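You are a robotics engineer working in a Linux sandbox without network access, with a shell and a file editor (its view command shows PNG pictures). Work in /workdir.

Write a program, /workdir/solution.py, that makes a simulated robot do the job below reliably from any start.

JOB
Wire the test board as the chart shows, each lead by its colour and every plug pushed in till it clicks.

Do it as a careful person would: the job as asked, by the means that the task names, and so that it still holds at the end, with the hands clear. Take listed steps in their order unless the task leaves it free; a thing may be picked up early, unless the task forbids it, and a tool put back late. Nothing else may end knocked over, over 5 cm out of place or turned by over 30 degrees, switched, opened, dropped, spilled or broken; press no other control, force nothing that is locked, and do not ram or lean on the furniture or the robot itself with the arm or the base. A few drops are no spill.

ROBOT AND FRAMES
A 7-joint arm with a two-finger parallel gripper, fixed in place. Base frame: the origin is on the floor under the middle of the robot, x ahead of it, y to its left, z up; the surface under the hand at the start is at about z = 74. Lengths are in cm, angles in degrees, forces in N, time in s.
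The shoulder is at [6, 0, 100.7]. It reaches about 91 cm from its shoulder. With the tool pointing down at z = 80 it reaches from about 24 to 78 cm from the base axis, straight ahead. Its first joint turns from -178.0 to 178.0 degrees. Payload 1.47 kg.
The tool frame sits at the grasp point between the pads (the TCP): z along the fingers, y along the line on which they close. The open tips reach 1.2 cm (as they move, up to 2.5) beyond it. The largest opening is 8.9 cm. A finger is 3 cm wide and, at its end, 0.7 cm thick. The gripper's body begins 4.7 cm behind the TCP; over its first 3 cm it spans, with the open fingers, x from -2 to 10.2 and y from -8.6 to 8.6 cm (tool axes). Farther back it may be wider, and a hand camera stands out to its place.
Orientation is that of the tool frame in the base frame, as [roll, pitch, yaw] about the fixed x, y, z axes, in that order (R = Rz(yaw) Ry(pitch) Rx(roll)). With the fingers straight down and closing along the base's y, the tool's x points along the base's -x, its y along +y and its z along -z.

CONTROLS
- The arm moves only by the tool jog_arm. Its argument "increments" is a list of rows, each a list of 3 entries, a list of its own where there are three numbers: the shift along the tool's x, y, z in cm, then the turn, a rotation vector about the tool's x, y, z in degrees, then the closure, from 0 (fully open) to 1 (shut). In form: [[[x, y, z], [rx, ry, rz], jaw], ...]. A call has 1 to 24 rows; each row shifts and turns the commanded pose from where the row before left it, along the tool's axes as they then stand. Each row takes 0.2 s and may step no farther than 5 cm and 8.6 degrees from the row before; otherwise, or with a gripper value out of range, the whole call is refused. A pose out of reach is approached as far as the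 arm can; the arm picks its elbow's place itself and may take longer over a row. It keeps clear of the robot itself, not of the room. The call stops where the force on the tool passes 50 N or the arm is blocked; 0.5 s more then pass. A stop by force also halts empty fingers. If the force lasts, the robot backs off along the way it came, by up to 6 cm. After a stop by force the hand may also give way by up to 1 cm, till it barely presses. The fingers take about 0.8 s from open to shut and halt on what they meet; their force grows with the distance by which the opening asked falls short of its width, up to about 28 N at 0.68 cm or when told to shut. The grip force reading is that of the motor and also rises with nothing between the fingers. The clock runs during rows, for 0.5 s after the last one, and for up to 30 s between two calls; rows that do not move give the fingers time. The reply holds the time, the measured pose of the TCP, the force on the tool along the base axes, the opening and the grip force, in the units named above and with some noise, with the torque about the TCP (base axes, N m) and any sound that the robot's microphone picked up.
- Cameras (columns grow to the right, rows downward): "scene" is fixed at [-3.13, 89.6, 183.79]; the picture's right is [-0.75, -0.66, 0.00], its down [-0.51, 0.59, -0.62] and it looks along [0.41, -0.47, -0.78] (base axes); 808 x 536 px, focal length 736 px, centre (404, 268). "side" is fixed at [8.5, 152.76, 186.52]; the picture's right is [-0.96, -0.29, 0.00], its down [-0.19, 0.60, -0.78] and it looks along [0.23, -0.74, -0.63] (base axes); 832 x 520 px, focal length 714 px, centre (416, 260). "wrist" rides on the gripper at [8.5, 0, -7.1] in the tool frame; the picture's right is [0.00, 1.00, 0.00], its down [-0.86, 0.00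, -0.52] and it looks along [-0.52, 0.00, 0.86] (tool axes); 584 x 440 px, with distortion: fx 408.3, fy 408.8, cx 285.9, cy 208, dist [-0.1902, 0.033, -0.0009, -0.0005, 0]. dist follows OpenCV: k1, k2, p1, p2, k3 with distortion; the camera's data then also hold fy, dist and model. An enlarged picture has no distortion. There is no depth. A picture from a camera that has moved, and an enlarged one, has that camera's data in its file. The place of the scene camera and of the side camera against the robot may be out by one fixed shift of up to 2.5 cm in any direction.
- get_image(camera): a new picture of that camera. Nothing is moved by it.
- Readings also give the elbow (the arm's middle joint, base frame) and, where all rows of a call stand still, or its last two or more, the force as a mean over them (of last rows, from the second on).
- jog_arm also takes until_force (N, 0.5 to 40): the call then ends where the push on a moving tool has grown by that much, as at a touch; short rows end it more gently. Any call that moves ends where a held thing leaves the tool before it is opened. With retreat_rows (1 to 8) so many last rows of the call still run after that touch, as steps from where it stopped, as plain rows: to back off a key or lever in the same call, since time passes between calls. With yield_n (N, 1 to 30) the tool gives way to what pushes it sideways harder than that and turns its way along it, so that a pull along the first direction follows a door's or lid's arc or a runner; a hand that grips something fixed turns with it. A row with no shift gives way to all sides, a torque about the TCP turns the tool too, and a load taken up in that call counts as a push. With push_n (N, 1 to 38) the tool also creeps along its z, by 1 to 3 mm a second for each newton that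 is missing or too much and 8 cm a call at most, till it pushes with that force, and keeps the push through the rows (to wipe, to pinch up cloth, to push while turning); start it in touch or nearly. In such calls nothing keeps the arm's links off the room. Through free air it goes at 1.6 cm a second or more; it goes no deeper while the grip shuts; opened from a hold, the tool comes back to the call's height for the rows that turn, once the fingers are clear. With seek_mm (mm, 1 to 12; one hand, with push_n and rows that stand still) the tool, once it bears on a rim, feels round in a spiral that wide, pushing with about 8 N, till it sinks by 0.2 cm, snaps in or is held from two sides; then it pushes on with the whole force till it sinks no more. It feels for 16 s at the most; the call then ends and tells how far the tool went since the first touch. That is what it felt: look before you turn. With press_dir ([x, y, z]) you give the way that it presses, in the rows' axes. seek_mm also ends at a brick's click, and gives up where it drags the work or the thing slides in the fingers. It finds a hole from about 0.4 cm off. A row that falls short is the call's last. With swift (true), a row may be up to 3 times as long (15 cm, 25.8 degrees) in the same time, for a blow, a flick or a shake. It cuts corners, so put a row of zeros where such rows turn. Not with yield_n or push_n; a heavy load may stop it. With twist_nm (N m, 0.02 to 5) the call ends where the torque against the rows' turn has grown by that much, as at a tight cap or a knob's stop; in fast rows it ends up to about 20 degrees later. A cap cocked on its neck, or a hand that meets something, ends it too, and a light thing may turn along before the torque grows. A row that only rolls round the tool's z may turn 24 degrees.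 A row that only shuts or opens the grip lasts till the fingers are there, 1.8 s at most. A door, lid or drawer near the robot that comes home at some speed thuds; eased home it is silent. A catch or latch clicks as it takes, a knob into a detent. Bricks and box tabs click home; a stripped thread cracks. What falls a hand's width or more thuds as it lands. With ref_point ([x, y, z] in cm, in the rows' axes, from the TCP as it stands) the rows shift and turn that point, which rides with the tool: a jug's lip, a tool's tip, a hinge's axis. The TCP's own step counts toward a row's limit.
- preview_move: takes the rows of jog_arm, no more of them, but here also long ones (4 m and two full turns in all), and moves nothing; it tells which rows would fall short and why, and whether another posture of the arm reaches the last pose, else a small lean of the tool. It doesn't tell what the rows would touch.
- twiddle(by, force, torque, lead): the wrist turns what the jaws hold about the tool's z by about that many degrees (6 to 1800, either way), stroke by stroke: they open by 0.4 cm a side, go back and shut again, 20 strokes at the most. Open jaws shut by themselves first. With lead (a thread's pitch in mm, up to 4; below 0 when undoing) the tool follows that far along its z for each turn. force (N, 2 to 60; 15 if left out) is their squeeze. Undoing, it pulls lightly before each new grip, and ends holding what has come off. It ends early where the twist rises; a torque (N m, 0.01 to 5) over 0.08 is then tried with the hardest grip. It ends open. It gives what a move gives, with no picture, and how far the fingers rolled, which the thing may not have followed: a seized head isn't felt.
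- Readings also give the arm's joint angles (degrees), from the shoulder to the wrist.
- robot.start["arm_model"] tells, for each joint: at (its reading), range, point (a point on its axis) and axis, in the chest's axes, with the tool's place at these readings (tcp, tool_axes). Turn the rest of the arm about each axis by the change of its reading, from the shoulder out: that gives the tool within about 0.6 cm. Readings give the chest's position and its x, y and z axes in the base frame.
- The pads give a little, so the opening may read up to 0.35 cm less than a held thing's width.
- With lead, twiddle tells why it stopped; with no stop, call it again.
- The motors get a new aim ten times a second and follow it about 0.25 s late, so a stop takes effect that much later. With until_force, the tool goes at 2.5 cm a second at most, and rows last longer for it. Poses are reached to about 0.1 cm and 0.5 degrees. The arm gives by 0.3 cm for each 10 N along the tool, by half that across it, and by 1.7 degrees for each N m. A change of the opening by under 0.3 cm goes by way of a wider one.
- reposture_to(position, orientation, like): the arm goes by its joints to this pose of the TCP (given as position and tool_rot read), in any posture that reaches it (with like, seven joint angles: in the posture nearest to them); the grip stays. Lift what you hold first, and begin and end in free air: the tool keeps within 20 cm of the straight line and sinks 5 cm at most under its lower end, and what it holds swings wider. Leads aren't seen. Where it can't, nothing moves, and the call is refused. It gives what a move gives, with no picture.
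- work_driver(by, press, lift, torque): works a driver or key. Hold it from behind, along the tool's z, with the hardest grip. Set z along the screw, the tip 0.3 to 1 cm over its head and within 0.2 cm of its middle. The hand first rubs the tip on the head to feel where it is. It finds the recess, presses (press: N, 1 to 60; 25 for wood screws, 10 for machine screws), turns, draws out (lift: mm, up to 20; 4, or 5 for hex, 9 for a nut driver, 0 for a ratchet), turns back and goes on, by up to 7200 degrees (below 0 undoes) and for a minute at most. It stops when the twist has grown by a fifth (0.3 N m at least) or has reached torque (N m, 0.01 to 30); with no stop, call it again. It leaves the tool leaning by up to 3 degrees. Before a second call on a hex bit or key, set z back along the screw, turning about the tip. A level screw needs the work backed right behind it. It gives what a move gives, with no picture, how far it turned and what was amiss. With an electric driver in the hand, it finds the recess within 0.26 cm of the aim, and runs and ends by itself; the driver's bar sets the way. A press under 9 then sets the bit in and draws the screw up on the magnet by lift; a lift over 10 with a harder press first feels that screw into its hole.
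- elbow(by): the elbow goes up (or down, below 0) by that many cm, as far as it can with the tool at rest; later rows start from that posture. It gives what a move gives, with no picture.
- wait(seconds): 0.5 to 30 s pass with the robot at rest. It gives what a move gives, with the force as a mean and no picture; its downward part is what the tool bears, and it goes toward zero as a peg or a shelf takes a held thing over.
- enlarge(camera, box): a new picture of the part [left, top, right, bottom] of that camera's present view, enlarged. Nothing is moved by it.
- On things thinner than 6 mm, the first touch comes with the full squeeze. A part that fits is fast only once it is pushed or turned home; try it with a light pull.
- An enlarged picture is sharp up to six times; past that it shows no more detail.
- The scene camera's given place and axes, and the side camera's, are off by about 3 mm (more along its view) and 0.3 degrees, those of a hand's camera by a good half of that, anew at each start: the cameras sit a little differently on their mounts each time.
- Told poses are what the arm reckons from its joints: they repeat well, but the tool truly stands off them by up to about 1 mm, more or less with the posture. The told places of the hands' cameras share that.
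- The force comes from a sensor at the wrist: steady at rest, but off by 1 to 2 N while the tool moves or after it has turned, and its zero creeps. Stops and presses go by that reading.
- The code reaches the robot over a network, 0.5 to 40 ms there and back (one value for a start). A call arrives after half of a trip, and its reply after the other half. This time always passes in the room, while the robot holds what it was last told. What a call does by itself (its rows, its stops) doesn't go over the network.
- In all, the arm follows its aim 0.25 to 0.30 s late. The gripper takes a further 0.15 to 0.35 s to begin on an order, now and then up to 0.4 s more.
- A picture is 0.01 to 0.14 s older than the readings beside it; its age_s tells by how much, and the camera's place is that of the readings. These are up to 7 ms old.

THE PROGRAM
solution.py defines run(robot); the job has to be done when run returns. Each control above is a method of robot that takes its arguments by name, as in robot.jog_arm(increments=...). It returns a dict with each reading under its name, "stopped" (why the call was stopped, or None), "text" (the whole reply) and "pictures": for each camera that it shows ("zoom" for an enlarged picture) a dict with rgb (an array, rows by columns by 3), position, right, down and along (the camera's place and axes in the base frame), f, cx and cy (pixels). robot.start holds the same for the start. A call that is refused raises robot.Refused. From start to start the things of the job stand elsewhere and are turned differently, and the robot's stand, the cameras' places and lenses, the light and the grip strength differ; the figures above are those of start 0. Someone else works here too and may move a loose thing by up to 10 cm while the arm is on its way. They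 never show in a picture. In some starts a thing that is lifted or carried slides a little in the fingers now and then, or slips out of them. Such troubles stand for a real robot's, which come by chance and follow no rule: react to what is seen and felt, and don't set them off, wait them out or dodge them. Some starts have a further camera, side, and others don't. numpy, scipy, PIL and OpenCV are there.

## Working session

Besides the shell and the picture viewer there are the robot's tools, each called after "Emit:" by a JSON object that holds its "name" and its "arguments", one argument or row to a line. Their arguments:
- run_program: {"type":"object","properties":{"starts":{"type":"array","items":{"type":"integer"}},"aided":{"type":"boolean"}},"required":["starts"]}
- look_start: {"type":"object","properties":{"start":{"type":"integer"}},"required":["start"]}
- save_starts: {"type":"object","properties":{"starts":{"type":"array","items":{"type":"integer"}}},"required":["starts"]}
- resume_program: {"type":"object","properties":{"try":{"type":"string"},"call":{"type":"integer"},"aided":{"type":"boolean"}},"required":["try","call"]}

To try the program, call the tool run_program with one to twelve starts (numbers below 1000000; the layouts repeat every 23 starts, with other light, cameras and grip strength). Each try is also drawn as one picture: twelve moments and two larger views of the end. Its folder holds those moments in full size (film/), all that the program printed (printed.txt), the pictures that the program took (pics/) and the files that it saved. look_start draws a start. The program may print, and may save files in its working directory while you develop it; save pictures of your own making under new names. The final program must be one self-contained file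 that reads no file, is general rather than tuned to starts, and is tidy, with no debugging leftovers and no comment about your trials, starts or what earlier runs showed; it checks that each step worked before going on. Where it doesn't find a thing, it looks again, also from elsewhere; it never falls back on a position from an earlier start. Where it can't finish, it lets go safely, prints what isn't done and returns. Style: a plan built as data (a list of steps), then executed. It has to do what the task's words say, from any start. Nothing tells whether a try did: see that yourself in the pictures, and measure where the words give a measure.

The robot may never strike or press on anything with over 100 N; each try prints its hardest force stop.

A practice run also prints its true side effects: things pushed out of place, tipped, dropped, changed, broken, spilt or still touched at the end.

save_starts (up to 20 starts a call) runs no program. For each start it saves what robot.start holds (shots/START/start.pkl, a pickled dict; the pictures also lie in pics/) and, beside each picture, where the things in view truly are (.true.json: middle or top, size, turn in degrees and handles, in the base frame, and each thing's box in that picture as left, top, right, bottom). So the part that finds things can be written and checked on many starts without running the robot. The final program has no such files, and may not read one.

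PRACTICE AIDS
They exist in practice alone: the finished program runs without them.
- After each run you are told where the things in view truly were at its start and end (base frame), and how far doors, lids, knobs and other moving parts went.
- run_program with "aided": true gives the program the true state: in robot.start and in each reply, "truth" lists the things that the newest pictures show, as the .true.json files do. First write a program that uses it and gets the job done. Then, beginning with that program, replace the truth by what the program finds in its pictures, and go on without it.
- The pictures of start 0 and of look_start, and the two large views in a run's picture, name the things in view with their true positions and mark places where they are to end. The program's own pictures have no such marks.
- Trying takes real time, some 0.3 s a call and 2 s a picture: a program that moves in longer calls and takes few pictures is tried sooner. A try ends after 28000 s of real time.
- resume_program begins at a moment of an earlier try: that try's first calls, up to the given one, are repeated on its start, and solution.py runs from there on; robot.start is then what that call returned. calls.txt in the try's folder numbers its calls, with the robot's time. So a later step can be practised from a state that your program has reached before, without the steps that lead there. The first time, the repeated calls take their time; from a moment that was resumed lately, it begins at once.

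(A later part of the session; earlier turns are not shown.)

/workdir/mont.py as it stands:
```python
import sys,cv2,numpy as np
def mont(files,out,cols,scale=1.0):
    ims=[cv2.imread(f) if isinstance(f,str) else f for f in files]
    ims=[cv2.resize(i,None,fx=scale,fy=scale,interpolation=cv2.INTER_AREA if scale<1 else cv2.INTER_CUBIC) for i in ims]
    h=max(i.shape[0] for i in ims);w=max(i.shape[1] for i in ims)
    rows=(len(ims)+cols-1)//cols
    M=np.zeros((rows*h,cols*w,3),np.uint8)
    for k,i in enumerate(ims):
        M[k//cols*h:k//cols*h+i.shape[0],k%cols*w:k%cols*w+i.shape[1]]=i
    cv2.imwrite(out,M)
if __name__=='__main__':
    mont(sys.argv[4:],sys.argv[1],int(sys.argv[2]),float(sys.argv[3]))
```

View /workdir/runs/020_start48/film.png

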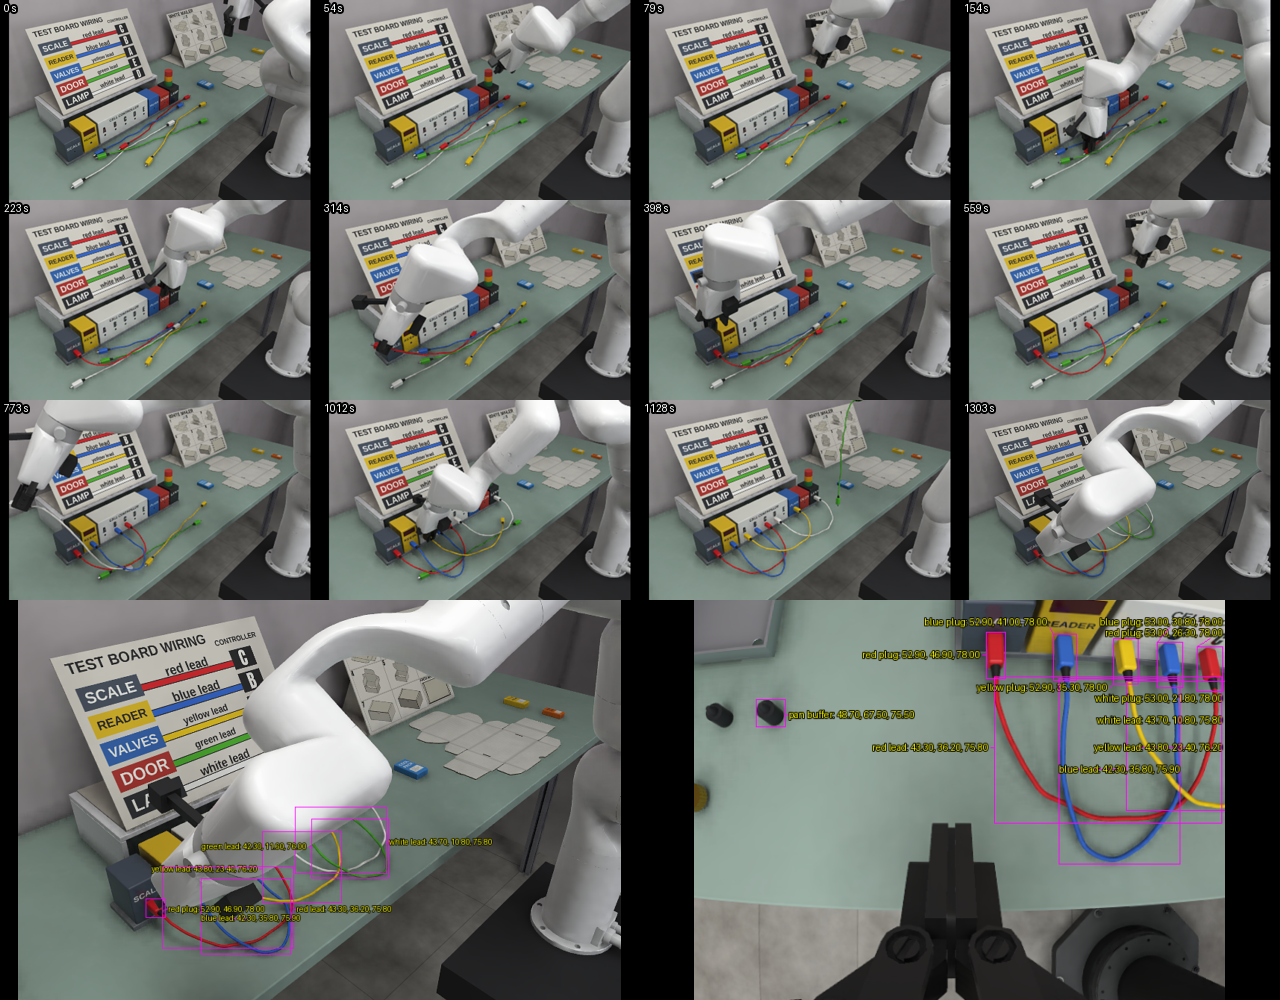

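```bash
cd /workdir; cat seg.sh; grep -E "MOVE|TROUBLE|SCENE|pushed" runs/020_start48/log.txt | cut -c1-230 | head -50
```

```text
#!/bin/bash
awk -v a=$2 -v b=$3 '$1>=a && $1<=b' runs/$1/log.txt | grep -vE 'option|SCENE|seat scores|drift| repo ' | sed "s/np.float64//g; s/ q \[[^]]*\]//; s/  */ /g; s/\[ /[/g; s/{'until_force': /u/; s/{'push_n': /p/; s/}//; s/jog_ //; s/stopped in row/sr/; s/: the force on the tool changed.*/ F/" | cut -c1-${4:-150}
22 t34 SCENE r -6.0 9.0 0.7 94; r -0.5 -31.3 0.7 -91; y -17.2 7.7 0.7 107; y -9.0 -31.6 0.7 -97; g -16.4 -22.1 0.7 -106; g -4.7 17.0 0.7 67; b -2.7 -24.2 0.7 -87; b -2.5 16.7 0.7 88; w -8.5 -12.3 0.7 -94; w -9.0 28.5 0.7 90
22 t34 MOVE blue [ -2.68 -24.25   0.7 ] None None cost 5.81 o 0.0 slide 0.0 tool [ -2.83 -20.25   2.56] lean 0 roll -35 held [-4.   -0.94  1.61] cpu 29.2
42 t84 SCENE r -6.0 9.0 0.7 94; r -0.5 -31.3 0.7 -91; y -17.2 7.8 0.7 108; y -9.2 -32.1 0.7 -81; g -16.4 -22.1 0.7 -105; g -4.7 17.0 0.7 67; b -9.1 -24.4 0.7 -99; b -2.5 16.0 0.7 85; w -8.5 -12.3 0.7 -95; w -9.0 28.5 0.7 90
42 t84 MOVE red [-6.01  9.02  0.7 ] None None cost 4.01 o 0.0 slide 0.0 tool [-4.8   5.82  2.67] lean 0 roll -25 held [ 3.2  -1.92  1.28] cpu 45.0
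62 t132 SCENE r -9.0 9.2 0.7 100; r -0.4 -30.6 0.7 -85; y -17.2 7.8 0.7 109; y -9.2 -32.1 0.7 -81; g -7.2 17.4 0.7 64; g -16.4 -22.2 0.7 -106; b -9.1 -24.4 0.7 -100; b -2.5 16.0 0.7 82; w -9.1 28.7 0.7 89; w -8.5 -12.2 0.7 -89
62 t132 MOVE red [-9.03  9.23  0.69] SCALE None cost 2.72 o 2.1 slide 0.0 tool [-8.71  8.34  3.22] lean 12 roll 0 held [ 0.38 -0.15  2.66] cpu 56.5
77 t179 pushed 3.0 [ 0.27 -0.06  0.23] ['snap'] roll -0
91 t195 SCENE r -5.9 -10.7 0.7 -72; y -17.2 7.8 0.7 109; y -9.2 -32.1 0.7 -80; g -7.2 17.5 0.7 65; g -16.4 -22.1 0.7 -105; b -9.1 -24.4 0.7 -100; b -2.5 16.0 0.7 80; w -8.5 -12.2 0.7 -88; w -9.1 28.7 0.7 89
91 t195 MOVE red [ -5.93 -10.68   0.7 ] None None cost 3.77 o 0.0 slide 0.0 tool [-4.96 -7.48  2.7 ] lean 0 roll -15 held [-3.2  -1.45  1.68] cpu 68.4
111 t236 SCENE r -9.4 -10.8 0.7 -87; y -17.2 7.8 0.7 110; y -9.2 -32.1 0.7 -82; g -7.3 17.5 0.7 65; g -16.4 -22.2 0.7 -106; b -2.8 15.4 0.7 64; b -9.2 -24.3 0.7 -87; w -9.1 28.7 0.7 88; w -11.3 -12.2 0.7 -88
111 t236 MOVE red [ -9.38 -10.78   0.7 ] C None cost 7.01 o 2.1 slide 0.0 tool [-9.28 -9.58  2.88] lean 20 roll 0 held [0.38 0.15 2.46] cpu 79.1
118 t256 TROUBLE the fingers met something beside the plug
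132 t279 SCENE r -9.3 -10.8 0.7 -89; y -17.2 7.8 0.7 110; y -9.2 -32.1 0.7 -82; g -7.2 17.5 0.7 65; g -16.4 -22.2 0.7 -106; b -2.8 15.4 0.7 64; b -9.2 -24.3 0.7 -88; w -9.1 28.7 0.7 88; w -11.3 -12.3 0.7 -88
132 t279 MOVE red [-1.5  23.6   3.95] SCALE [-15.5  -9.4  46. ] cost 0.15 o 2.8 slide 0.0 tool [-3.29 23.6   5.48] lean 20 roll 0 held [1.16 0.   2.05] cpu 91.0
161 t393 pushed 3.0 [0.2  0.   0.21] ['snap'] roll -0
175 t409 SCENE r -14.3 -10.2 0.9 -100; y -17.2 7.9 0.7 109; y -9.2 -32.1 0.7 -81; g -8.2 17.8 0.7 73; g -16.4 -22.2 0.7 -106; b -9.4 -20.8 0.7 -84; b -2.4 18.8 0.7 62; w -9.0 28.7 0.7 87; w -11.2 -12.3 0.7 -89
175 t409 MOVE red [-14.25 -10.21   0.86] C None cost 2.41 o 2.8 slide -5.5 tool [-14.61  -9.24   3.15] lean 11 roll 13 held [ 0.42 -0.    2.48] cpu 102.2
183 t436 TROUBLE the fingers met something beside the plug
198 t461 SCENE r -14.3 -10.2 0.9 -98; y -17.2 7.9 0.7 109; y -9.2 -32.1 0.7 -81; g -8.3 17.8 0.7 73; g -16.4 -22.2 0.7 -106; b -9.5 -20.7 0.7 -83; b -2.4 18.8 0.7 62; w -9.1 28.7 0.7 88; w -11.2 -12.3 0.7 -89
198 t461 MOVE red [-14.28 -10.19   0.87] C None cost 3.65 o 2.1 slide 0.0 tool [-14.21  -8.77   2.94] lean 28 roll 0 held [ 0.29 -0.15  2.49] cpu 114.9
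205 t482 TROUBLE the fingers met something beside the plug
219 t505 SCENE r -14.3 -10.1 0.9 -97; y -17.2 7.9 0.7 106; y -9.2 -32.2 0.7 -81; g -16.4 -22.2 0.7 -106; g -8.2 17.8 0.7 73; b -9.5 -20.7 0.7 -84; b -2.4 18.8 0.7 61; w -9.1 28.7 0.7 88; w -11.2 -12.2 0.7 -89
219 t505 MOVE red [-14.29 -10.15   0.9 ] C None cost 4.41 o 2.1 slide 0.0 tool [-14.33  -9.27   3.19] lean 10 roll -0 held [ 0.44 -0.15  2.41] cpu 128.1
235 t547 pushed 3.0 [ 0.17 -0.13  0.26] ['snap'] roll -0
249 t562 SCENE y -17.2 7.8 0.7 106; y -9.2 -32.2 0.7 -81; g -8.2 17.8 0.7 73; g -16.4 -22.2 0.7 -107; b -9.5 -20.8 0.7 -84; b -2.4 18.8 0.7 61; w -9.1 28.7 0.7 88; w -11.2 -12.3 0.7 -89
249 t562 MOVE blue [ -9.45 -20.78   0.7 ] READER [-15.5 -12.4  46. ] cost 2.32 o 2.1 slide 0.0 tool [ -9.12 -19.82   2.96] lean 12 roll -7 held [0.43 0.15 2.44] cpu 140.4
274 t657 pushed 3.0 [ 0.12 -0.04  0.22] ['snap'] roll -0
288 t673 SCENE y -9.2 -32.2 0.7 -81; y -17.1 7.8 0.7 106; g -16.4 -22.2 0.7 -107; g -8.2 17.8 0.7 73; b -19.6 -13.7 0.7 -92; w -9.0 28.7 0.7 87; w -11.2 -12.2 0.7 -89
288 t673 MOVE blue [-19.62 -13.68   0.7 ] B None cost 0.04 o 2.8 slide 0.0 tool [-19.57 -12.49   2.88] lean 20 roll 0 held [0.38 0.   2.46] cpu 151.9
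304 t720 pushed 3.0 [0.1  0.03 0.24] ['snap'] roll -0
318 t736 SCENE y -17.1 7.9 0.7 105; y -9.2 -32.2 0.7 -81; g -16.4 -22.1 0.7 -108; g -8.2 17.9 0.7 73; w -9.1 28.7 0.7 88; w -11.2 -12.2 0.7 -90
318 t736 MOVE white [-9.05 28.68  0.69] D [-15.5 -31.5  46. ] cost 0.03 o 2.8 slide 0.0 tool [-9.09 27.48  2.88] lean 20 roll 0 held [ 0.37 -0.    2.46] cpu 160.7
349 t848 pushed 3.0 [ 0.21 -0.02  0.26] ['snap'] roll -0
363 t866 SCENE y -17.4 7.8 0.7 103; y -9.2 -32.2 0.7 -81; g -15.4 -19.6 0.7 -95; g -12.0 21.1 0.7 79; w -15.9 -34.1 0.7 -84
363 t866 MOVE white [-15.86 -34.06   0.7 ] LAMP None cost 0.03 o 2.8 slide 0.0 tool [-15.98 -32.87   2.88] lean 20 roll 0 held [0.38 0.   2.46] cpu 171.5
377 t902 pushed 3.0 [ 0.12 -0.01  0.18] ['snap'] roll -0
391 t919 SCENE y -17.4 7.8 0.7 103; y -9.1 -32.3 0.7 -82; g -15.4 -19.6 0.7 -95; g -12.0 21.1 0.7 79
391 t919 MOVE yellow [ -9.15 -32.27   0.7 ] A [ -8. -15.  46.] cost 0.03 o 2.8 slide 0.0 tool [ -9.31 -31.09   2.88] lean 20 roll 0 held [ 0.38 -0.    2.46] cpu 180.3
417 t1012 pushed 3.0 [ 0.08 -0.16  0.19] ['snap'] roll -0
431 t1028 SCENE y -10.8 -16.4 0.9 -49; g -15.4 -19.6 0.7 -96; g -12.0 21.2 0.7 79
431 t1028 MOVE yellow [-10.8  -16.43   0.88] VALVES None cost 0.38 o 2.8 slide 0.0 tool [-10.93 -15.49   3.11] lean 8 roll -13 held [0.45 0.   2.38] cpu 187.7
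445 t1069 pushed 3.0 [ 0.1  -0.18  0.15] ['snap'] roll -0
459 t1086 SCENE g -15.3 -19.6 0.7 -95; g -12.0 21.1 0.7 80
459 t1086 MOVE green [-15.35 -19.61   0.7 ] E [-10.5 -33.   46. ] cost 2.36 o 2.1 slide -2.5 tool [-15.22 -18.42   2.88] lean 20 roll 0 held [0.38 0.   2.46] cpu 192.9
499 t1189 SCENE g -18.2 -1.8 0.7 88; g -12.6 -42.4 0.7 -79
499 t1189 MOVE green [-18.2  -1.8   0.7] E None cost 0.04 o 2.8 slide 0.0 tool [-18.24  -3.     2.88] lean 20 roll 0 held [0.38 0.   2.46] cpu 199.4
514 t1230 pushed 3.0 [ 0.07 -0.13  0.11] ['snap'] roll -0
528 t1248 SCENE g -13.3 -38.5 0.7 -78
528 t1248 MOVE green [-13.33 -38.45   0.7 ] DOOR None cost 0.03 o 2.8 slide 0.0 tool [-13.56 -37.28   2.88] lean 20 roll 0 held [ 0.38 -0.    2.46] cpu 204.8
543 t1286 pushed 3.0 [ 0.02 -0.02  0.13] ['snap'] roll -0
```

```bash
cd /workdir; ls runs/020_start48/ | grep -E "scene|fit" | tr '\n' ' '; ./seg.sh runs/020_start48 110 121 200
```

```text
fit_066_near.jpg fit_070_hand.jpg fit_075_hand.jpg fit_115_near.jpg fit_136_near.jpg fit_140_hand.jpg fit_159_hand.jpg fit_179_near.jpg fit_202_near.jpg fit_223_near.jpg fit_228_hand.jpg fit_233_hand.jpg fit_253_near.jpg fit_257_hand.jpg fit_272_hand.jpg fit_292_near.jpg fit_296_hand.jpg fit_302_hand.jpg fit_322_near.jpg fit_326_hand.jpg fit_347_hand.jpg fit_367_near.jpg fit_371_hand.jpg fit_375_hand.jpg fit_395_near.jpg fit_399_hand.jpg fit_415_hand.jpg fit_435_near.jpg fit_439_hand.jpg fit_443_hand.jpg fit_463_near.jpg fit_469_hand.jpg fit_503_near.jpg fit_507_hand.jpg fit_512_hand.jpg fit_532_near.jpg fit_536_hand.jpg fit_541_hand.jpg scene_022.jpg scene_042.jpg scene_062.jpg scene_091.jpg scene_111.jpg scene_132.jpg scene_175.jpg scene_198.jpg scene_219.jpg scene_249.jpg scene_288.jpg scene_318.jpg scene_363.jpg scene_391.jpg scene_431.jpg scene_459.jpg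 scene_499.jpg scene_528.jpg scene_557.jpg awk: fatal: cannot open file `runs/runs/020_start48/log.txt' for reading: No such file or directory
```

```bash
cd /workdir; ./seg.sh 020_start48 112 121 200; ./seg.sh 020_start48 176 186 200;  ./seg.sh 020_start48 199 207 200; R=runs/020_start48; python3 mont.py v/m1.jpg 2 0.8 $R/scene_175.jpg $R/fit_179_near.jpg $R/scene_198.jpg $R/fit_202_near.jpg $R/scene_111.jpg $R/fit_115_near.jpg
```

```text
113 t250 . 5 [-9.38 -8.44 7.74] F [0.2, -0.1, 0.1] o 2.08 
114 t251 . 3 [-9.29 -8.37 6.16] F [0.1, -0.1, 0.1] o 2.08 
115 t251 FIT near red shift [-0.01 -0.08 -0.01] turn [0.01 0.09 -1.11] support 0 1.2920020530523388
116 t252 . 2 [-9.4 -8.9 4.72] F [-0.2, 0.2, 0.1] o 2.08 
117 t254 . 8 u3.0 [-9.23 -9.33 3.54] F [-0.1, -0.4, 0.4] o 2.08 sr 7 F
118 t256 . 6 u4.0 [-9.51 -8.89 4.71] F [-0.1, 0.2, -0.2] o 2.08 
118 t256 TROUBLE the fingers met something beside the plug
119 t257 . 1 [-9.51 -8.89 4.71] F [0.0, 0.3, -0.1] o 2.6 
120 t259 . 7 u4.0 [-9.47 -7.66 8.03] F [-0.1, -0.1, 0.1] o 2.6 
121 t264 . 22 u4.0 [-9.51 -7.59 19.02] F [0.2, -0.1, -0.1] o 2.6 
177 t426 . 5 [-15.33 -8.5 7.95] F [-0.4, -1.0, -0.6] o 2.8 
178 t427 . 3 [-15.21 -8.42 6.56] F [-0.3, -0.7, -0.3] o 2.8 
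179 t427 FIT near red shift [-0.05 -0.15 -0.01] turn [-0. 0.03 -0.8 ] support 0 1.3129324281252293
180 t430 . 8 [-16.08 -14.16 5.1 ] F [0.2, -0.9, -0.3] o 2.8 
181 t432 . 9 u3.0 [-15.7 -14.57 3.13] F [-0.4, 0.2, -0.1] o 2.8 
182 t434 . 14 u3.0 [-15.31 -11.89 3.07] F [0.3, 0.1, -0.4] o 2.8 sr 9 F
183 t436 . 7 u4.0 [-15.65 -14.67 3.18] F [-0.1, -0.1, 0.0] o 2.8 
183 t436 TROUBLE the fingers met something beside the plug
184 t438 . 1 [-15.66 -14.66 3.18] F [-0.5, 0.0, 0.0] o 3.28 
185 t440 . 8 u4.0 [-16.38 -13.83 6.51] F [0.3, 0.1, -0.1] o 3.28 
186 t445 . 24 u4.0 [-16.38 -13.75 18.6 ] F [0.2, -0.1, 0.3] o 3.28 
200 t476 . 5 [-13.96 -7.14 7.49] F [-0.3, 0.1, -0.2] o 2.08 
201 t477 . 3 [-13.92 -7.15 6.07] F [-0.2, 0.6, 0.0] o 2.08 
202 t477 FIT near red shift [-0.03 -0.1 0. ] turn [0.46 -0. -1.11] support 0 1.3073301872288707
203 t478 . 2 [-14.08 -7.79 4.71] F [-0.2, 0.2, 0.1] o 2.08 
204 t480 . 9 u3.0 [-14.17 -8.38 3.7 ] F [0.2, -0.2, 1.8] o 2.08 sr 8 F
205 t482 . 5 u4.0 [-14.14 -7.8 4.68] F [0.0, 0.0, -0.1] o 2.08 
205 t482 TROUBLE the fingers met something beside the plug
206 t483 . 1 [-14.15 -7.79 4.68] F [0.3, 0.0, -0.4] o 2.6 
207 t485 . 8 u4.0 [-13.85 -6.15 7.73] F [-0.2, 0.3, 0.0] o 2.6 
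```

View /workdir/v/m1.jpg

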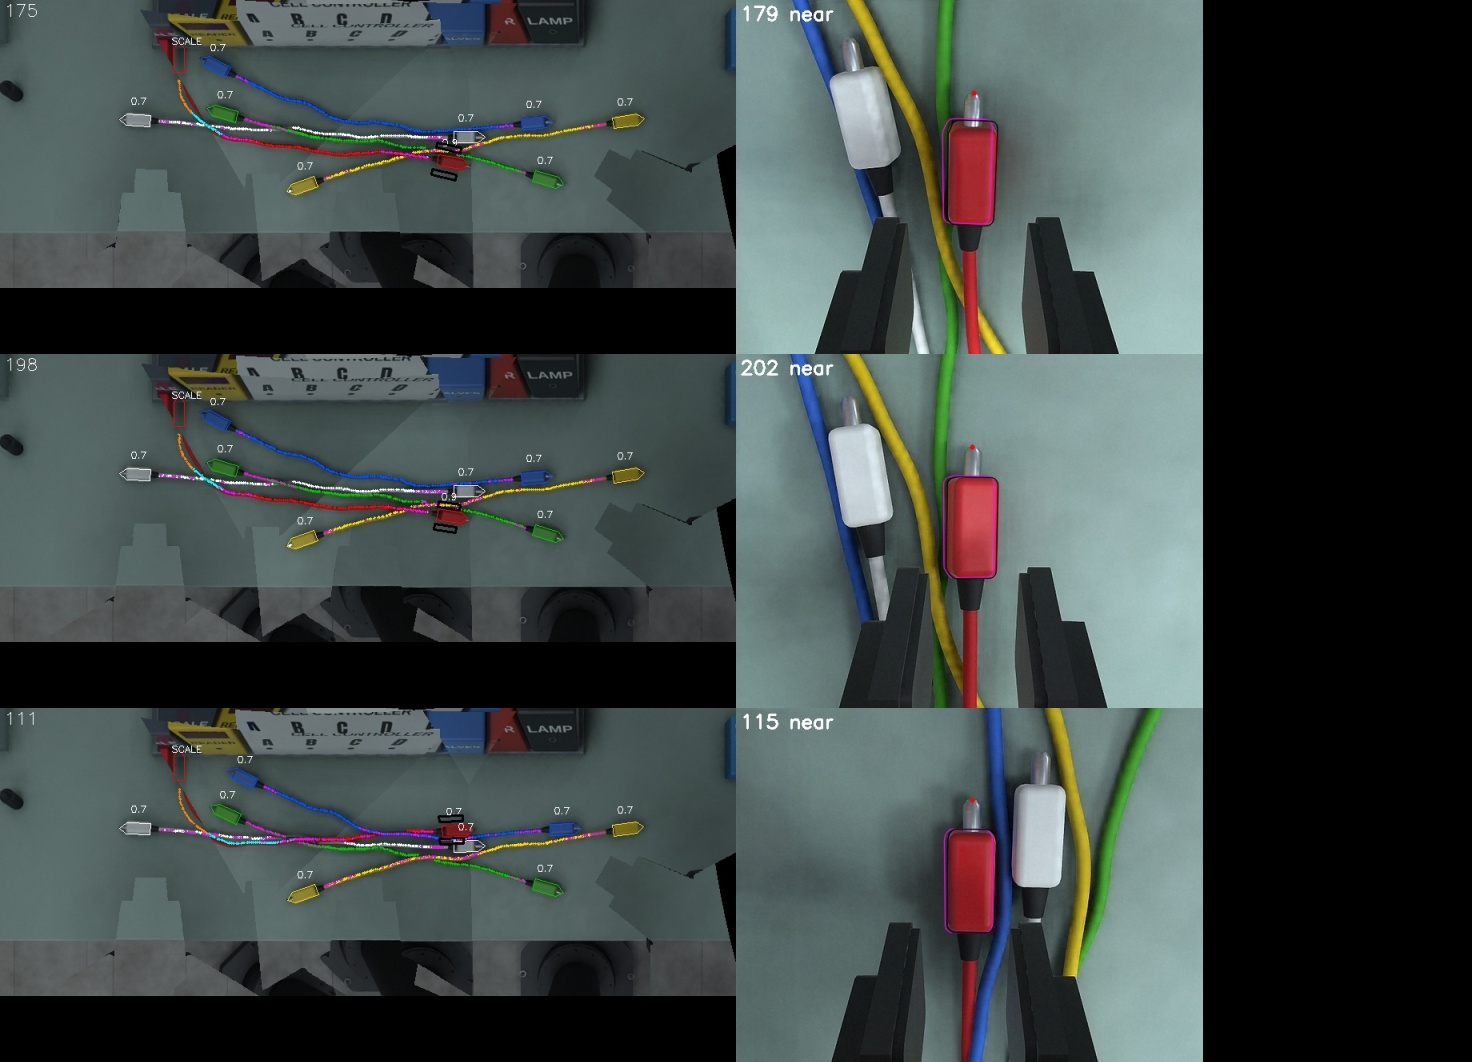

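```bash
cd /workdir; echo 38; ./seg.sh 020_start38 300 322 230; grep -E "^3(0|1|2)[0-9] " runs/020_start38/log.txt | grep -E "repo|REFUSED" | cut -c1-200; echo 36; ./seg.sh 020_start36 315 328 230; echo 22; ./seg.sh 020_start22 255 268 230
```

```text
38
300 t695 . 5 u6.0 [-6.23 3.01 6.04] F [0.2, 0.0, -0.5] o 1.41 
301 t695 TRUE in hand red [-0.14 -0.14 -0.01] 87 [1.4, 1.4, 5.0] o 1.41
302 t698 . 15 u4.0 [-3.73 2.92 6.07] F [-1.5, -1.3, 0.6] o 1.41 sr 14 F
302 t698 touch [-0.78 -0.08 0.16]
303 t708 . 3 p17.0 [-2.8 2.91 6.11] F [-1.0, 0.1, -0.3] o 1.41 snap sr 3: it sank and bears again, or is held from two sides; the commanded pose is now the measured o
303 t708 pushed 3.0 [0.15 -0.09 0.2 ] ['snap'] roll -0
304 t709 . 1 [-2.79 2.91 6.12] F [-0.1, 0.0, 0.1] o 2.48 
305 t711 . 8 u4.0 [-3.99 3.1 9.38] F [0.2, 0.1, 0.0] o 2.48 
306 t712 . 3 [-7.07 2.96 20. ] F [0.2, 0.0, -0.3] o 2.48 
307 t713 . 1 [-7.03 3. 20.07] F [0.1, 0.2, 0.1] o 0.0 
317 t723 seen 8 clicked 8 empty [] pops 0 unseen { cpu 105.0
317 t723 MOVE yellow [-21.03 13.54 0.7 ] A [-15.5 -21. 46. ] cost 0.38 o 2.1 slide 0.0 tool [-20.97 14.73 2.88] lean 20 roll 0 held [0.37 -0. 2.46] cpu 106.3
317 t723 TROUBLE a pose is out of reach
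318 t730 . 1 [-17.98 -23.79 21.35] F [-0.8, -0.7, -0.7] o 0.0 
319 t730 . 1 [-17.89 -23.86 21.35] F [-1.0, -0.8, -0.5] o 0.0 
308 t715   . repo 0  [-19.85  27.14  21.06] F [0.4, 0.0, 0.2] o 0.0 q [ 36  65   0  30 -41  82  87]  
310 t718   . repo 0  [-12.18   9.8   22.6 ] F [-0.1, 0.4, -0.1] o 0.0 q [ 16  18   1  99 -19  48  77]  
312 t719   . repo 0  [-19.81   0.09  21.04] F [-0.5, 0.2, -0.6] o 0.0 q [ 28   1   0 127 -52  53 107]  
314 t721   . repo 0  [-13.09 -15.32  22.33] F [-0.3, 0.3, 0.3] o 0.0 q [ -2 -21   2 145 -18  38  60]  
316 t723   . repo 0  [-17.97 -23.8   21.36] F [-0.9, -0.8, -0.3] o 0.0 q [  8 -20   4 144 -36  72 136]  
321 t733   . repo 0  [-13.09 -15.25  22.27] F [0.2, 0.2, 0.0] o 0.0 q [ -2 -21   2 145 -19  38  61]  
323 t734   . repo 0  [-19.84   0.12  21.06] F [-0.5, 0.2, -0.1] o 0.0 q [ 23   1   5 126 -52  53 107]  
325 t736   . repo 0  [-12.2    9.83  22.53] F [0.1, 0.0, -0.1] o 0.0 q [ 17  19  -1  99 -19  48  77]  
327 t738   . repo 0  [-19.8   27.1   21.08] F [-0.3, 0.0, 0.1] o 0.0 q [ 37  64  -4  31 -38  81  87]  
329 t746   . repo 0  [-15.45   6.17  20.04] F [-1.1, -1.5, -0.5] o 0.0 q [ 13  34  -2  72   4  87 163]  
36
318 t777 seen 7 clicked 7 empty [] pops 0 unseen { cpu 115.8
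318 t777 MOVE yellow [-13.93 -13.48 1.08] VALVES None cost 2.85 o 2.8 slide -2.5 tool [-14.67 -12.57 3.23] lean 15 roll -13 held [0.42 -0. 2.41] cpu 116.5
320 t790 . 4 [-15.23 -11.59 7.99] F [0.3, -0.3, 0.1] o 2.81 
321 t791 . 3 [-15.12 -11.39 6.58] F [0.2, 0.0, -0.2] o 2.81 
322 t791 FIT near yellow shift [0.15 -0.08 -0. ] turn [0.3 0.12 0.91] support 0 1.3129324281252293
323 t793 . 5 [-12.62 -13.23 5.07] F [0.2, -0.1, -0.2] o 2.81 
324 t795 . 8 u3.0 [-12.39 -13.89 3.2 ] F [0.0, -0.1, 0.1] o 2.81 
325 t797 . 7 u3.0 [-14.54 -12.71 3.33] F [0.5, 0.0, 0.1] o 2.81 
326 t798 . 1 [-14.59 -12.52 3.67] F [-2.9, 2.7, 8.3] o 0.0 
326 t798 TROUBLE the fingers shut to 0.0 cm on the yellow plug
327 t799 . 24 u4.0 [-14.6 -12.83 4.27] F [0.4, -0.1, 0.3] o 0.0 sr 4: the held thing left the tool; the commanded pose is now the measured one
328 t801 . 4 u6.0 [-13.07 -13.22 5.39] F [0.0, -0.1, -0.3] o 0.0 
22
258 t643 seen 5 clicked 5 empty [] pops 0 unseen { cpu 98.0
258 t643 MOVE red [-15.21 -9.39 1.15] C None cost 3.54 o 2.8 slide 5.5 tool [-15.02 -8.71 3.55] lean 5 roll -7 held [0.45 -0. 2.47] cpu 98.5
260 t656 . 4 [-14.72 -8.45 8.47] F [0.1, 0.2, 0.5] o 2.81 
261 t657 . 3 [-14.64 -8.39 7.04] F [-0.2, 0.3, 0.2] o 2.81 
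262 t657 FIT near red shift [0. 0.07 -0.01] turn [0.14 0. 0.71] support 0 1.3129324281252293
263 t660 . 8 [-15.52 -3.03 5.52] F [0.6, 0.2, 0.2] o 2.81 
264 t662 . 9 u3.0 [-15.84 -3.19 3.51] F [0.0, -0.1, 0.1] o 2.81 
265 t666 . 14 u3.0 [-14.9 -8.63 3.63] F [1.1, 1.5, 0.3] o 2.81 
266 t667 . 1 [-14.82 -8.56 3.7 ] F [2.0, 2.0, 0.7] o 0.75 
266 t667 TROUBLE the fingers shut to 0.75 cm on the red plug
267 t668 . 2 u6.0 [-14.13 -8.66 3.56] F [-0.7, 0.1, 0.3] o 0.75 
268 t669 . 1 u6.0 [-14. -8.59 3.74] F [-0.7, 0.4, 0.1] o 0.75 
```

```bash
cd /workdir; grep -H -E "slipped out|not where it was|thud" runs/*/log.txt | cut -c1-200; echo; grep -H "left the tool" runs/*/log.txt | cut -c1-220; echo; for r in runs/019* runs/020*; do echo $r $(grep -c " board " $r/log.txt) $(grep " pushed" $r/log.txt | grep -v snap | awk '{print $4}' | tr '\n' ' '); done
```

```text
runs/013_start1/log.txt:357 t650 TROUBLE the plug slipped out
runs/013_start1/log.txt:411 t758 TROUBLE the plug slipped out
runs/013_start2/log.txt:379 t856   . jog_ 1  [ -9.75 -15.26  40.56] F [0.1, 0.0, 0.1] o 2.47 q [  0 -31  10 122   2  68   9] thud 
runs/013_start2/log.txt:558 t1239   . repo 0  [-17.9  -31.24  20.24] F [-0.2, 0.0, -0.1] o 0.0 q [ -33  -30   -4  154   39   63 -118] pop, thud 
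runs/016_start15/log.txt:610 t1110 TROUBLE the green plug is not where it was seen
runs/017_start10/log.txt:232 t500 TROUBLE the white plug is not where it was seen
runs/017_start10/log.txt:250 t532 TROUBLE the white plug is not where it was seen
runs/017_start10/log.txt:268 t563 TROUBLE the white plug is not where it was seen
runs/017_start3/log.txt:417 t916 TROUBLE the yellow plug is not where it was seen
runs/017_start3/log.txt:439 t952 TROUBLE the yellow plug is not where it was seen
runs/017_start3/log.txt:471 t1003   . jog_ 1  [-26.1  -30.01   2.78] F [-0.3, -0.1, 0.3] o 2.45 q [ -2  -2   0 157 -22  35 145] thud, thud 

runs/013_start1/log.txt:358 t652   . jog_ 4  [-13.33  -7.21  19.66] F [0.1, 0.2, -0.1] o 0.0 q [ 83  17   3 102 -21  69 117]  stopped in row 4: the held thing left the tool; the commanded pose is now the measured one
runs/020_start36/log.txt:327 t799   . jog_ 24 {'until_force': 4.0} [-14.6  -12.83   4.27] F [0.4, -0.1, 0.3] o 0.0 q [  7  18  11 130 -41  37  74]  stopped in row 4: the held thing left the tool; the commanded pose is no

runs/019_start12 1 3.0
runs/019_start13 1
runs/019_start14 1
runs/019_start16 1 3.0 10.0
runs/019_start18 1 3.0 10.0 3.0 10.0 3.0 10.0
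runs/019_start19 1
runs/019_start28 1 3.0
runs/019_start3 1
runs/020_start20 1 3.0
runs/020_start22 1 3.0 3.0
runs/020_start32 1 3.0 10.0
runs/020_start36 1
runs/020_start38 1 3.0
runs/020_start39 1 3.0 10.0 3.0
runs/020_start44 1
runs/020_start48 1
```

```bash
cd /workdir; for r in 020_start32 020_start39 020_start22 020_start20; do echo == $r; grep -E "TRUE in hand|pushed|MOVE|touch" runs/$r/log.txt | sed 's/cost.*lean/lean/; s/\[1.4, 1.4, 5.0\]//; s/  */ /g' | cut -c1-120 | grep -B5 -A4 -E "pushed.*\[\] roll" ; done
```

```text
== 020_start32
346 t873 pushed 3.0 [0.1 0.13 0.19] ['snap'] roll -0
360 t890 MOVE yellow [-20.92 -22.75 0.7 ] A [-13. -15. 46.] lean 20 roll 0 held [ 0.38 -0. 2.46] cpu 141.5
368 t907 TRUE in hand yellow [-0.06 0.03 -0.05] 90 o 1.4
384 t967 TRUE in hand yellow [ 0.03 -0.01 -0.12] 100 o 1.4
385 t970 touch [-0.79 0. -0.04]
386 t987 pushed 3.0 [-0.33 -0.09 -0.03] [] roll -0
389 t990 TRUE in hand yellow [-0.01 0.01 -0.18] 104 o 1.4
390 t994 touch [-0.65 -0.02 0.03]
391 t1011 pushed 10.0 [-0.48 -0.09 0.01] [] roll -0
394 t1014 TRUE in hand yellow [-0. -0.03 -0.21] 89 o 1.4
395 t1018 touch [-0.78 0. -0.04]
396 t1026 pushed -5.0 [ 0.11 -0.03 0.08] ['snap'] roll -0
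410 t1043 MOVE yellow [-14.24 -18.17 0.7 ] VALVES None lean 20 roll 0 held [0.38 0. 2.46] cpu 148.9
== 020_start39
148 t357 pushed 3.0 [-0. -0.16 0.26] ['snap'] roll -0
162 t373 MOVE white [-13.39 24.34 0.7 ] LAMP [-8. 3.4 46. ] lean 20 roll 0 held [0.38 0. 2.46] cpu 65.0
170 t393 TRUE in hand white [-0.07 0.05 -0.08] 90 o 1.41
187 t458 TRUE in hand white [-0.19 0.11 -0.25] 99 o 1.41
188 t461 touch [-0.74 -0.09 0.01]
189 t478 pushed 3.0 [-0.14 -0.27 0.04] [] roll -0
192 t482 TRUE in hand white [-0.1 0.11 -0.29] 104 o 1.41
193 t486 touch [-0.7 -0.09 0.04]
194 t503 pushed 10.0 [-0.33 -0.27 0.11] [] roll 14
197 t507 TRUE in hand white [-0.16 0.12 -0.25] 88 o 1.41
198 t510 touch [-0.72 -0.05 -0.19]
199 t514 pushed -5.0 [ 0.29 -0.09 0.16] ['snap'] roll -0
213 t529 MOVE white [-15.85 0.89 0.7 ] D None lean 20 roll 0 held [ 0.38 -0. 2.46] cpu 73.9
--
266 t673 pushed 3.0 [ 0.31 -0.09 0.27] ['snap'] roll -0
280 t688 MOVE red [-14.85 23.09 0.7 ] SCALE None lean 20 roll 0 held [0.38 0. 2.46] cpu 93.2
288 t706 TRUE in hand red [-0.06 0.04 0.12] 81 o 1.41
292 t717 TRUE in hand red [-0.15 0.12 0.15] 84 o 1.41
293 t720 touch [-0.82 -0.06 0.13]
294 t731 pushed 3.0 [-0.09 -0.07 0.45] [] roll -0
297 t735 TRUE in hand red [-0.13 0.09 0.21] 92 o 1.41
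298 t738 touch [-0.56 -0.08 0.17]
299 t748 pushed 10.0 [ 0.14 -0.1 0.3 ] ['snap'] roll -0
313 t764 MOVE yellow [-23.36 -23.98 0.7 ] VALVES None lean 20 roll 0 held [ 0.38 -0. 2.46] cpu 99.1
== 020_start22
32 t73 TRUE in hand blue [-0.11 0.01 -0.01] 90 o 1.45
50 t103 MOVE blue [ -8.95 -22.95 0.7 ] READER [-10.5 -9.4 46. ] lean 20 roll 0 held [0.38 0. 2.45] cpu 43.0
58 t126 TRUE in hand blue [-0.02 0.05 0.17] 81 o 1.39
73 t182 TRUE in hand blue [-0.04 0.05 0.17] 84 o 1.39
74 t186 touch [-0.85 0.02 0.07]
75 t189 pushed 3.0 [-0.19 0.1 0.34] [] roll -0
78 t192 TRUE in hand blue [0.01 0.01 0.13] 92 o 1.39
79 t195 touch [-1. 0.03 0.18]
80 t204 pushed 10.0 [-0.03 0.05 0.35] ['snap'] roll -0
94 t222 MOVE blue [-11.8 -7.87 1.13] B None lean 18 roll 0 held [ 0.33 -0. 2.66] cpu 53.9
--
154 t398 pushed 3.0 [0.04 0.07 0.24] ['snap'] roll -0
183 t441 MOVE green [-17.51 -35.22 0.7 ] DOOR None lean 12 roll -7 held [0.42 0. 2.46] cpu 81.4
191 t462 TRUE in hand green [ 0.12 -0.03 0.28] 80 o 1.39
196 t478 TRUE in hand green [ 0.05 -0.04 0.28] 83 o 1.39
197 t481 touch [-0.89 0.07 0.15]
198 t498 pushed 3.0 [-0.35 0.1 0.21] [] roll -0
201 t502 TRUE in hand green [0.09 0.06 0.23] 90 o 1.39
202 t505 touch [-0.91 0.07 0.17]
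203 t509 pushed 10.0 [0.07 0.04 0.35] ['snap'] roll -0
217 t526 MOVE red [-13.07 -24.51 0.7 ] SCALE [-13. -9.4 46. ] lean 20 roll 0 held [0.38 0. 2.46] cpu 89.4
== 020_start20
139 t324 TRUE in hand blue [-0.13 0.1 0.04] 85 o 1.4
157 t355 MOVE blue [ -9.15 -10.95 0.71] B None lean 20 roll 0 held [ 0.38 -0. 2.45] cpu 68.4
165 t374 TRUE in hand blue [-0.11 -0.04 0.23] 78 o 1.4
170 t388 TRUE in hand blue [-0.11 -0.02 0.21] 82 o 1.4
171 t391 touch [-0.72 -0.03 0.23]
172 t408 pushed 3.0 [0.06 0.16 0.61] [] roll -0
175 t412 TRUE in hand blue [-0.11 -0.06 0.18] 89 o 1.4
176 t415 touch [-0.58 -0.07 0.24]
177 t423 pushed 10.0 [ 0.23 -0.13 0.35] ['snap'] roll 14
191 t439 MOVE red [-14.47 -27.58 0.7 ] C [-10.5 30. 46. ] lean 20 roll 0 held [0.38 0. 2.46] cpu 76.1
```

```bash
cd /workdir; ./seg.sh 020_start48 460 486 200; grep -h -A1 "MOVE" runs/019*/log.txt runs/020*/log.txt | grep -E "repo|jog" | sed 's/.*\[ *\([-0-9.]*\) \+\([-0-9.]*\) \+\([-0-9.]*\) *\] F.*/\3/' | awk '{printf "%d\n", $1+0.5}' | sort -n | uniq -c
```

```text
461 t1094 . 5 [-15.13 -17.2 7.62] F [0.2, -0.1, -0.1] o 2.08 
462 t1095 . 3 [-15.08 -17.26 6.19] F [-0.1, -0.3, -0.1] o 2.08 
463 t1095 FIT near green shift [-0.03 -0.14 -0.01] turn [0.01 0.09 -0.27] support 0 1.310426162461069
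464 t1097 . 5 [-15.6 -20.16 4.78] F [-0.1, -0.4, 0.0] o 2.08 
465 t1099 . 9 u3.0 [-15.48 -20.82 2.95] F [-0.1, 0.3, 0.1] o 2.08 
466 t1101 . 7 u3.0 [-15.32 -18.74 2.9 ] F [-0.2, 0.1, 0.0] o 2.08 sr 7 F
467 t1102 . 1 [-15.33 -18.77 3.07] F [-0.1, 0.3, -0.1] o 2.08 
468 t1103 . 1 [-15.33 -18.76 3.07] F [-0.1, 0.0, 0.1] o 1.4 
469 t1103 TRUE in hand green [0.04 0.02 -0.01] 90 [1.4, 1.4, 5.0] o 1.4
470 t1106 . 13 u6.0 [-15.05 -16.78 8.88] F [-0.3, -0.4, 0.0] o 1.4 
471 t1108 . 8 u6.0 [-15.14 -16.82 11.87] F [0.0, 0.2, -0.7] o 1.4 
472 t1114 . 24 u6.0 [-12.65 -25.38 19.33] F [0.1, -0.1, 0.0] o 1.4 
473 t1118 . 16 u6.0 [-11. -31.05 24.32] F [0.2, 0.3, -0.4] o 1.4 
474 t1123 . 24 u6.0 [-10.95 -31.09 35.33] F [-0.4, 0.4, -0.1] o 1.4 
475 t1128 . 24 u6.0 [-10.93 -31.1 46.31] F [0.0, -0.4, -0.4] o 1.4 
476 t1130 . 4 u6.0 [-10.92 -31.13 48.19] F [-0.1, -0.1, -0.3] o 1.4 
477 t1135 . 24 u6.0 [-10.53 -33.8 48.35] F [0.5, -0.6, -0.6] o 1.4 
478 t1140 . 24 u6.0 [-10.43 -24.84 40.62] F [-0.1, 0.1, 0.1] o 1.4 
479 t1144 . 16 u6.0 [-10.36 -18.92 35.44] F [0.3, -0.2, -0.3] o 1.4 
480 t1149 . 24 u6.0 [-10.43 -13.7 25.35] F [-0.2, 0.1, -0.3] o 1.4 
481 t1155 . 24 u6.0 [-10.45 -8.54 15.24] F [0.1, -0.1, -0.2] o 1.4 
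482 t1157 . 8 u6.0 [-10.52 -6.73 11.94] F [-0.4, -0.3, 0.0] o 1.4 
483 t1163 . 20 u6.0 [-18.03 -2.86 11.85] F [0.2, 0.4, -0.6] o 1.4 
484 t1168 . 22 u3.0 [-18.14 -2.79 3.24] F [-0.4, -0.4, 0.6] o 1.4 
485 t1169 . 1 [-18.13 -2.79 3.25] F [-0.1, -0.3, 0.6] o 2.48 
486 t1171 . 7 u4.0 [-18.03 -3.93 6.54] F [0.1, 0.0, -0.1] o 2.48 
    191 20
```

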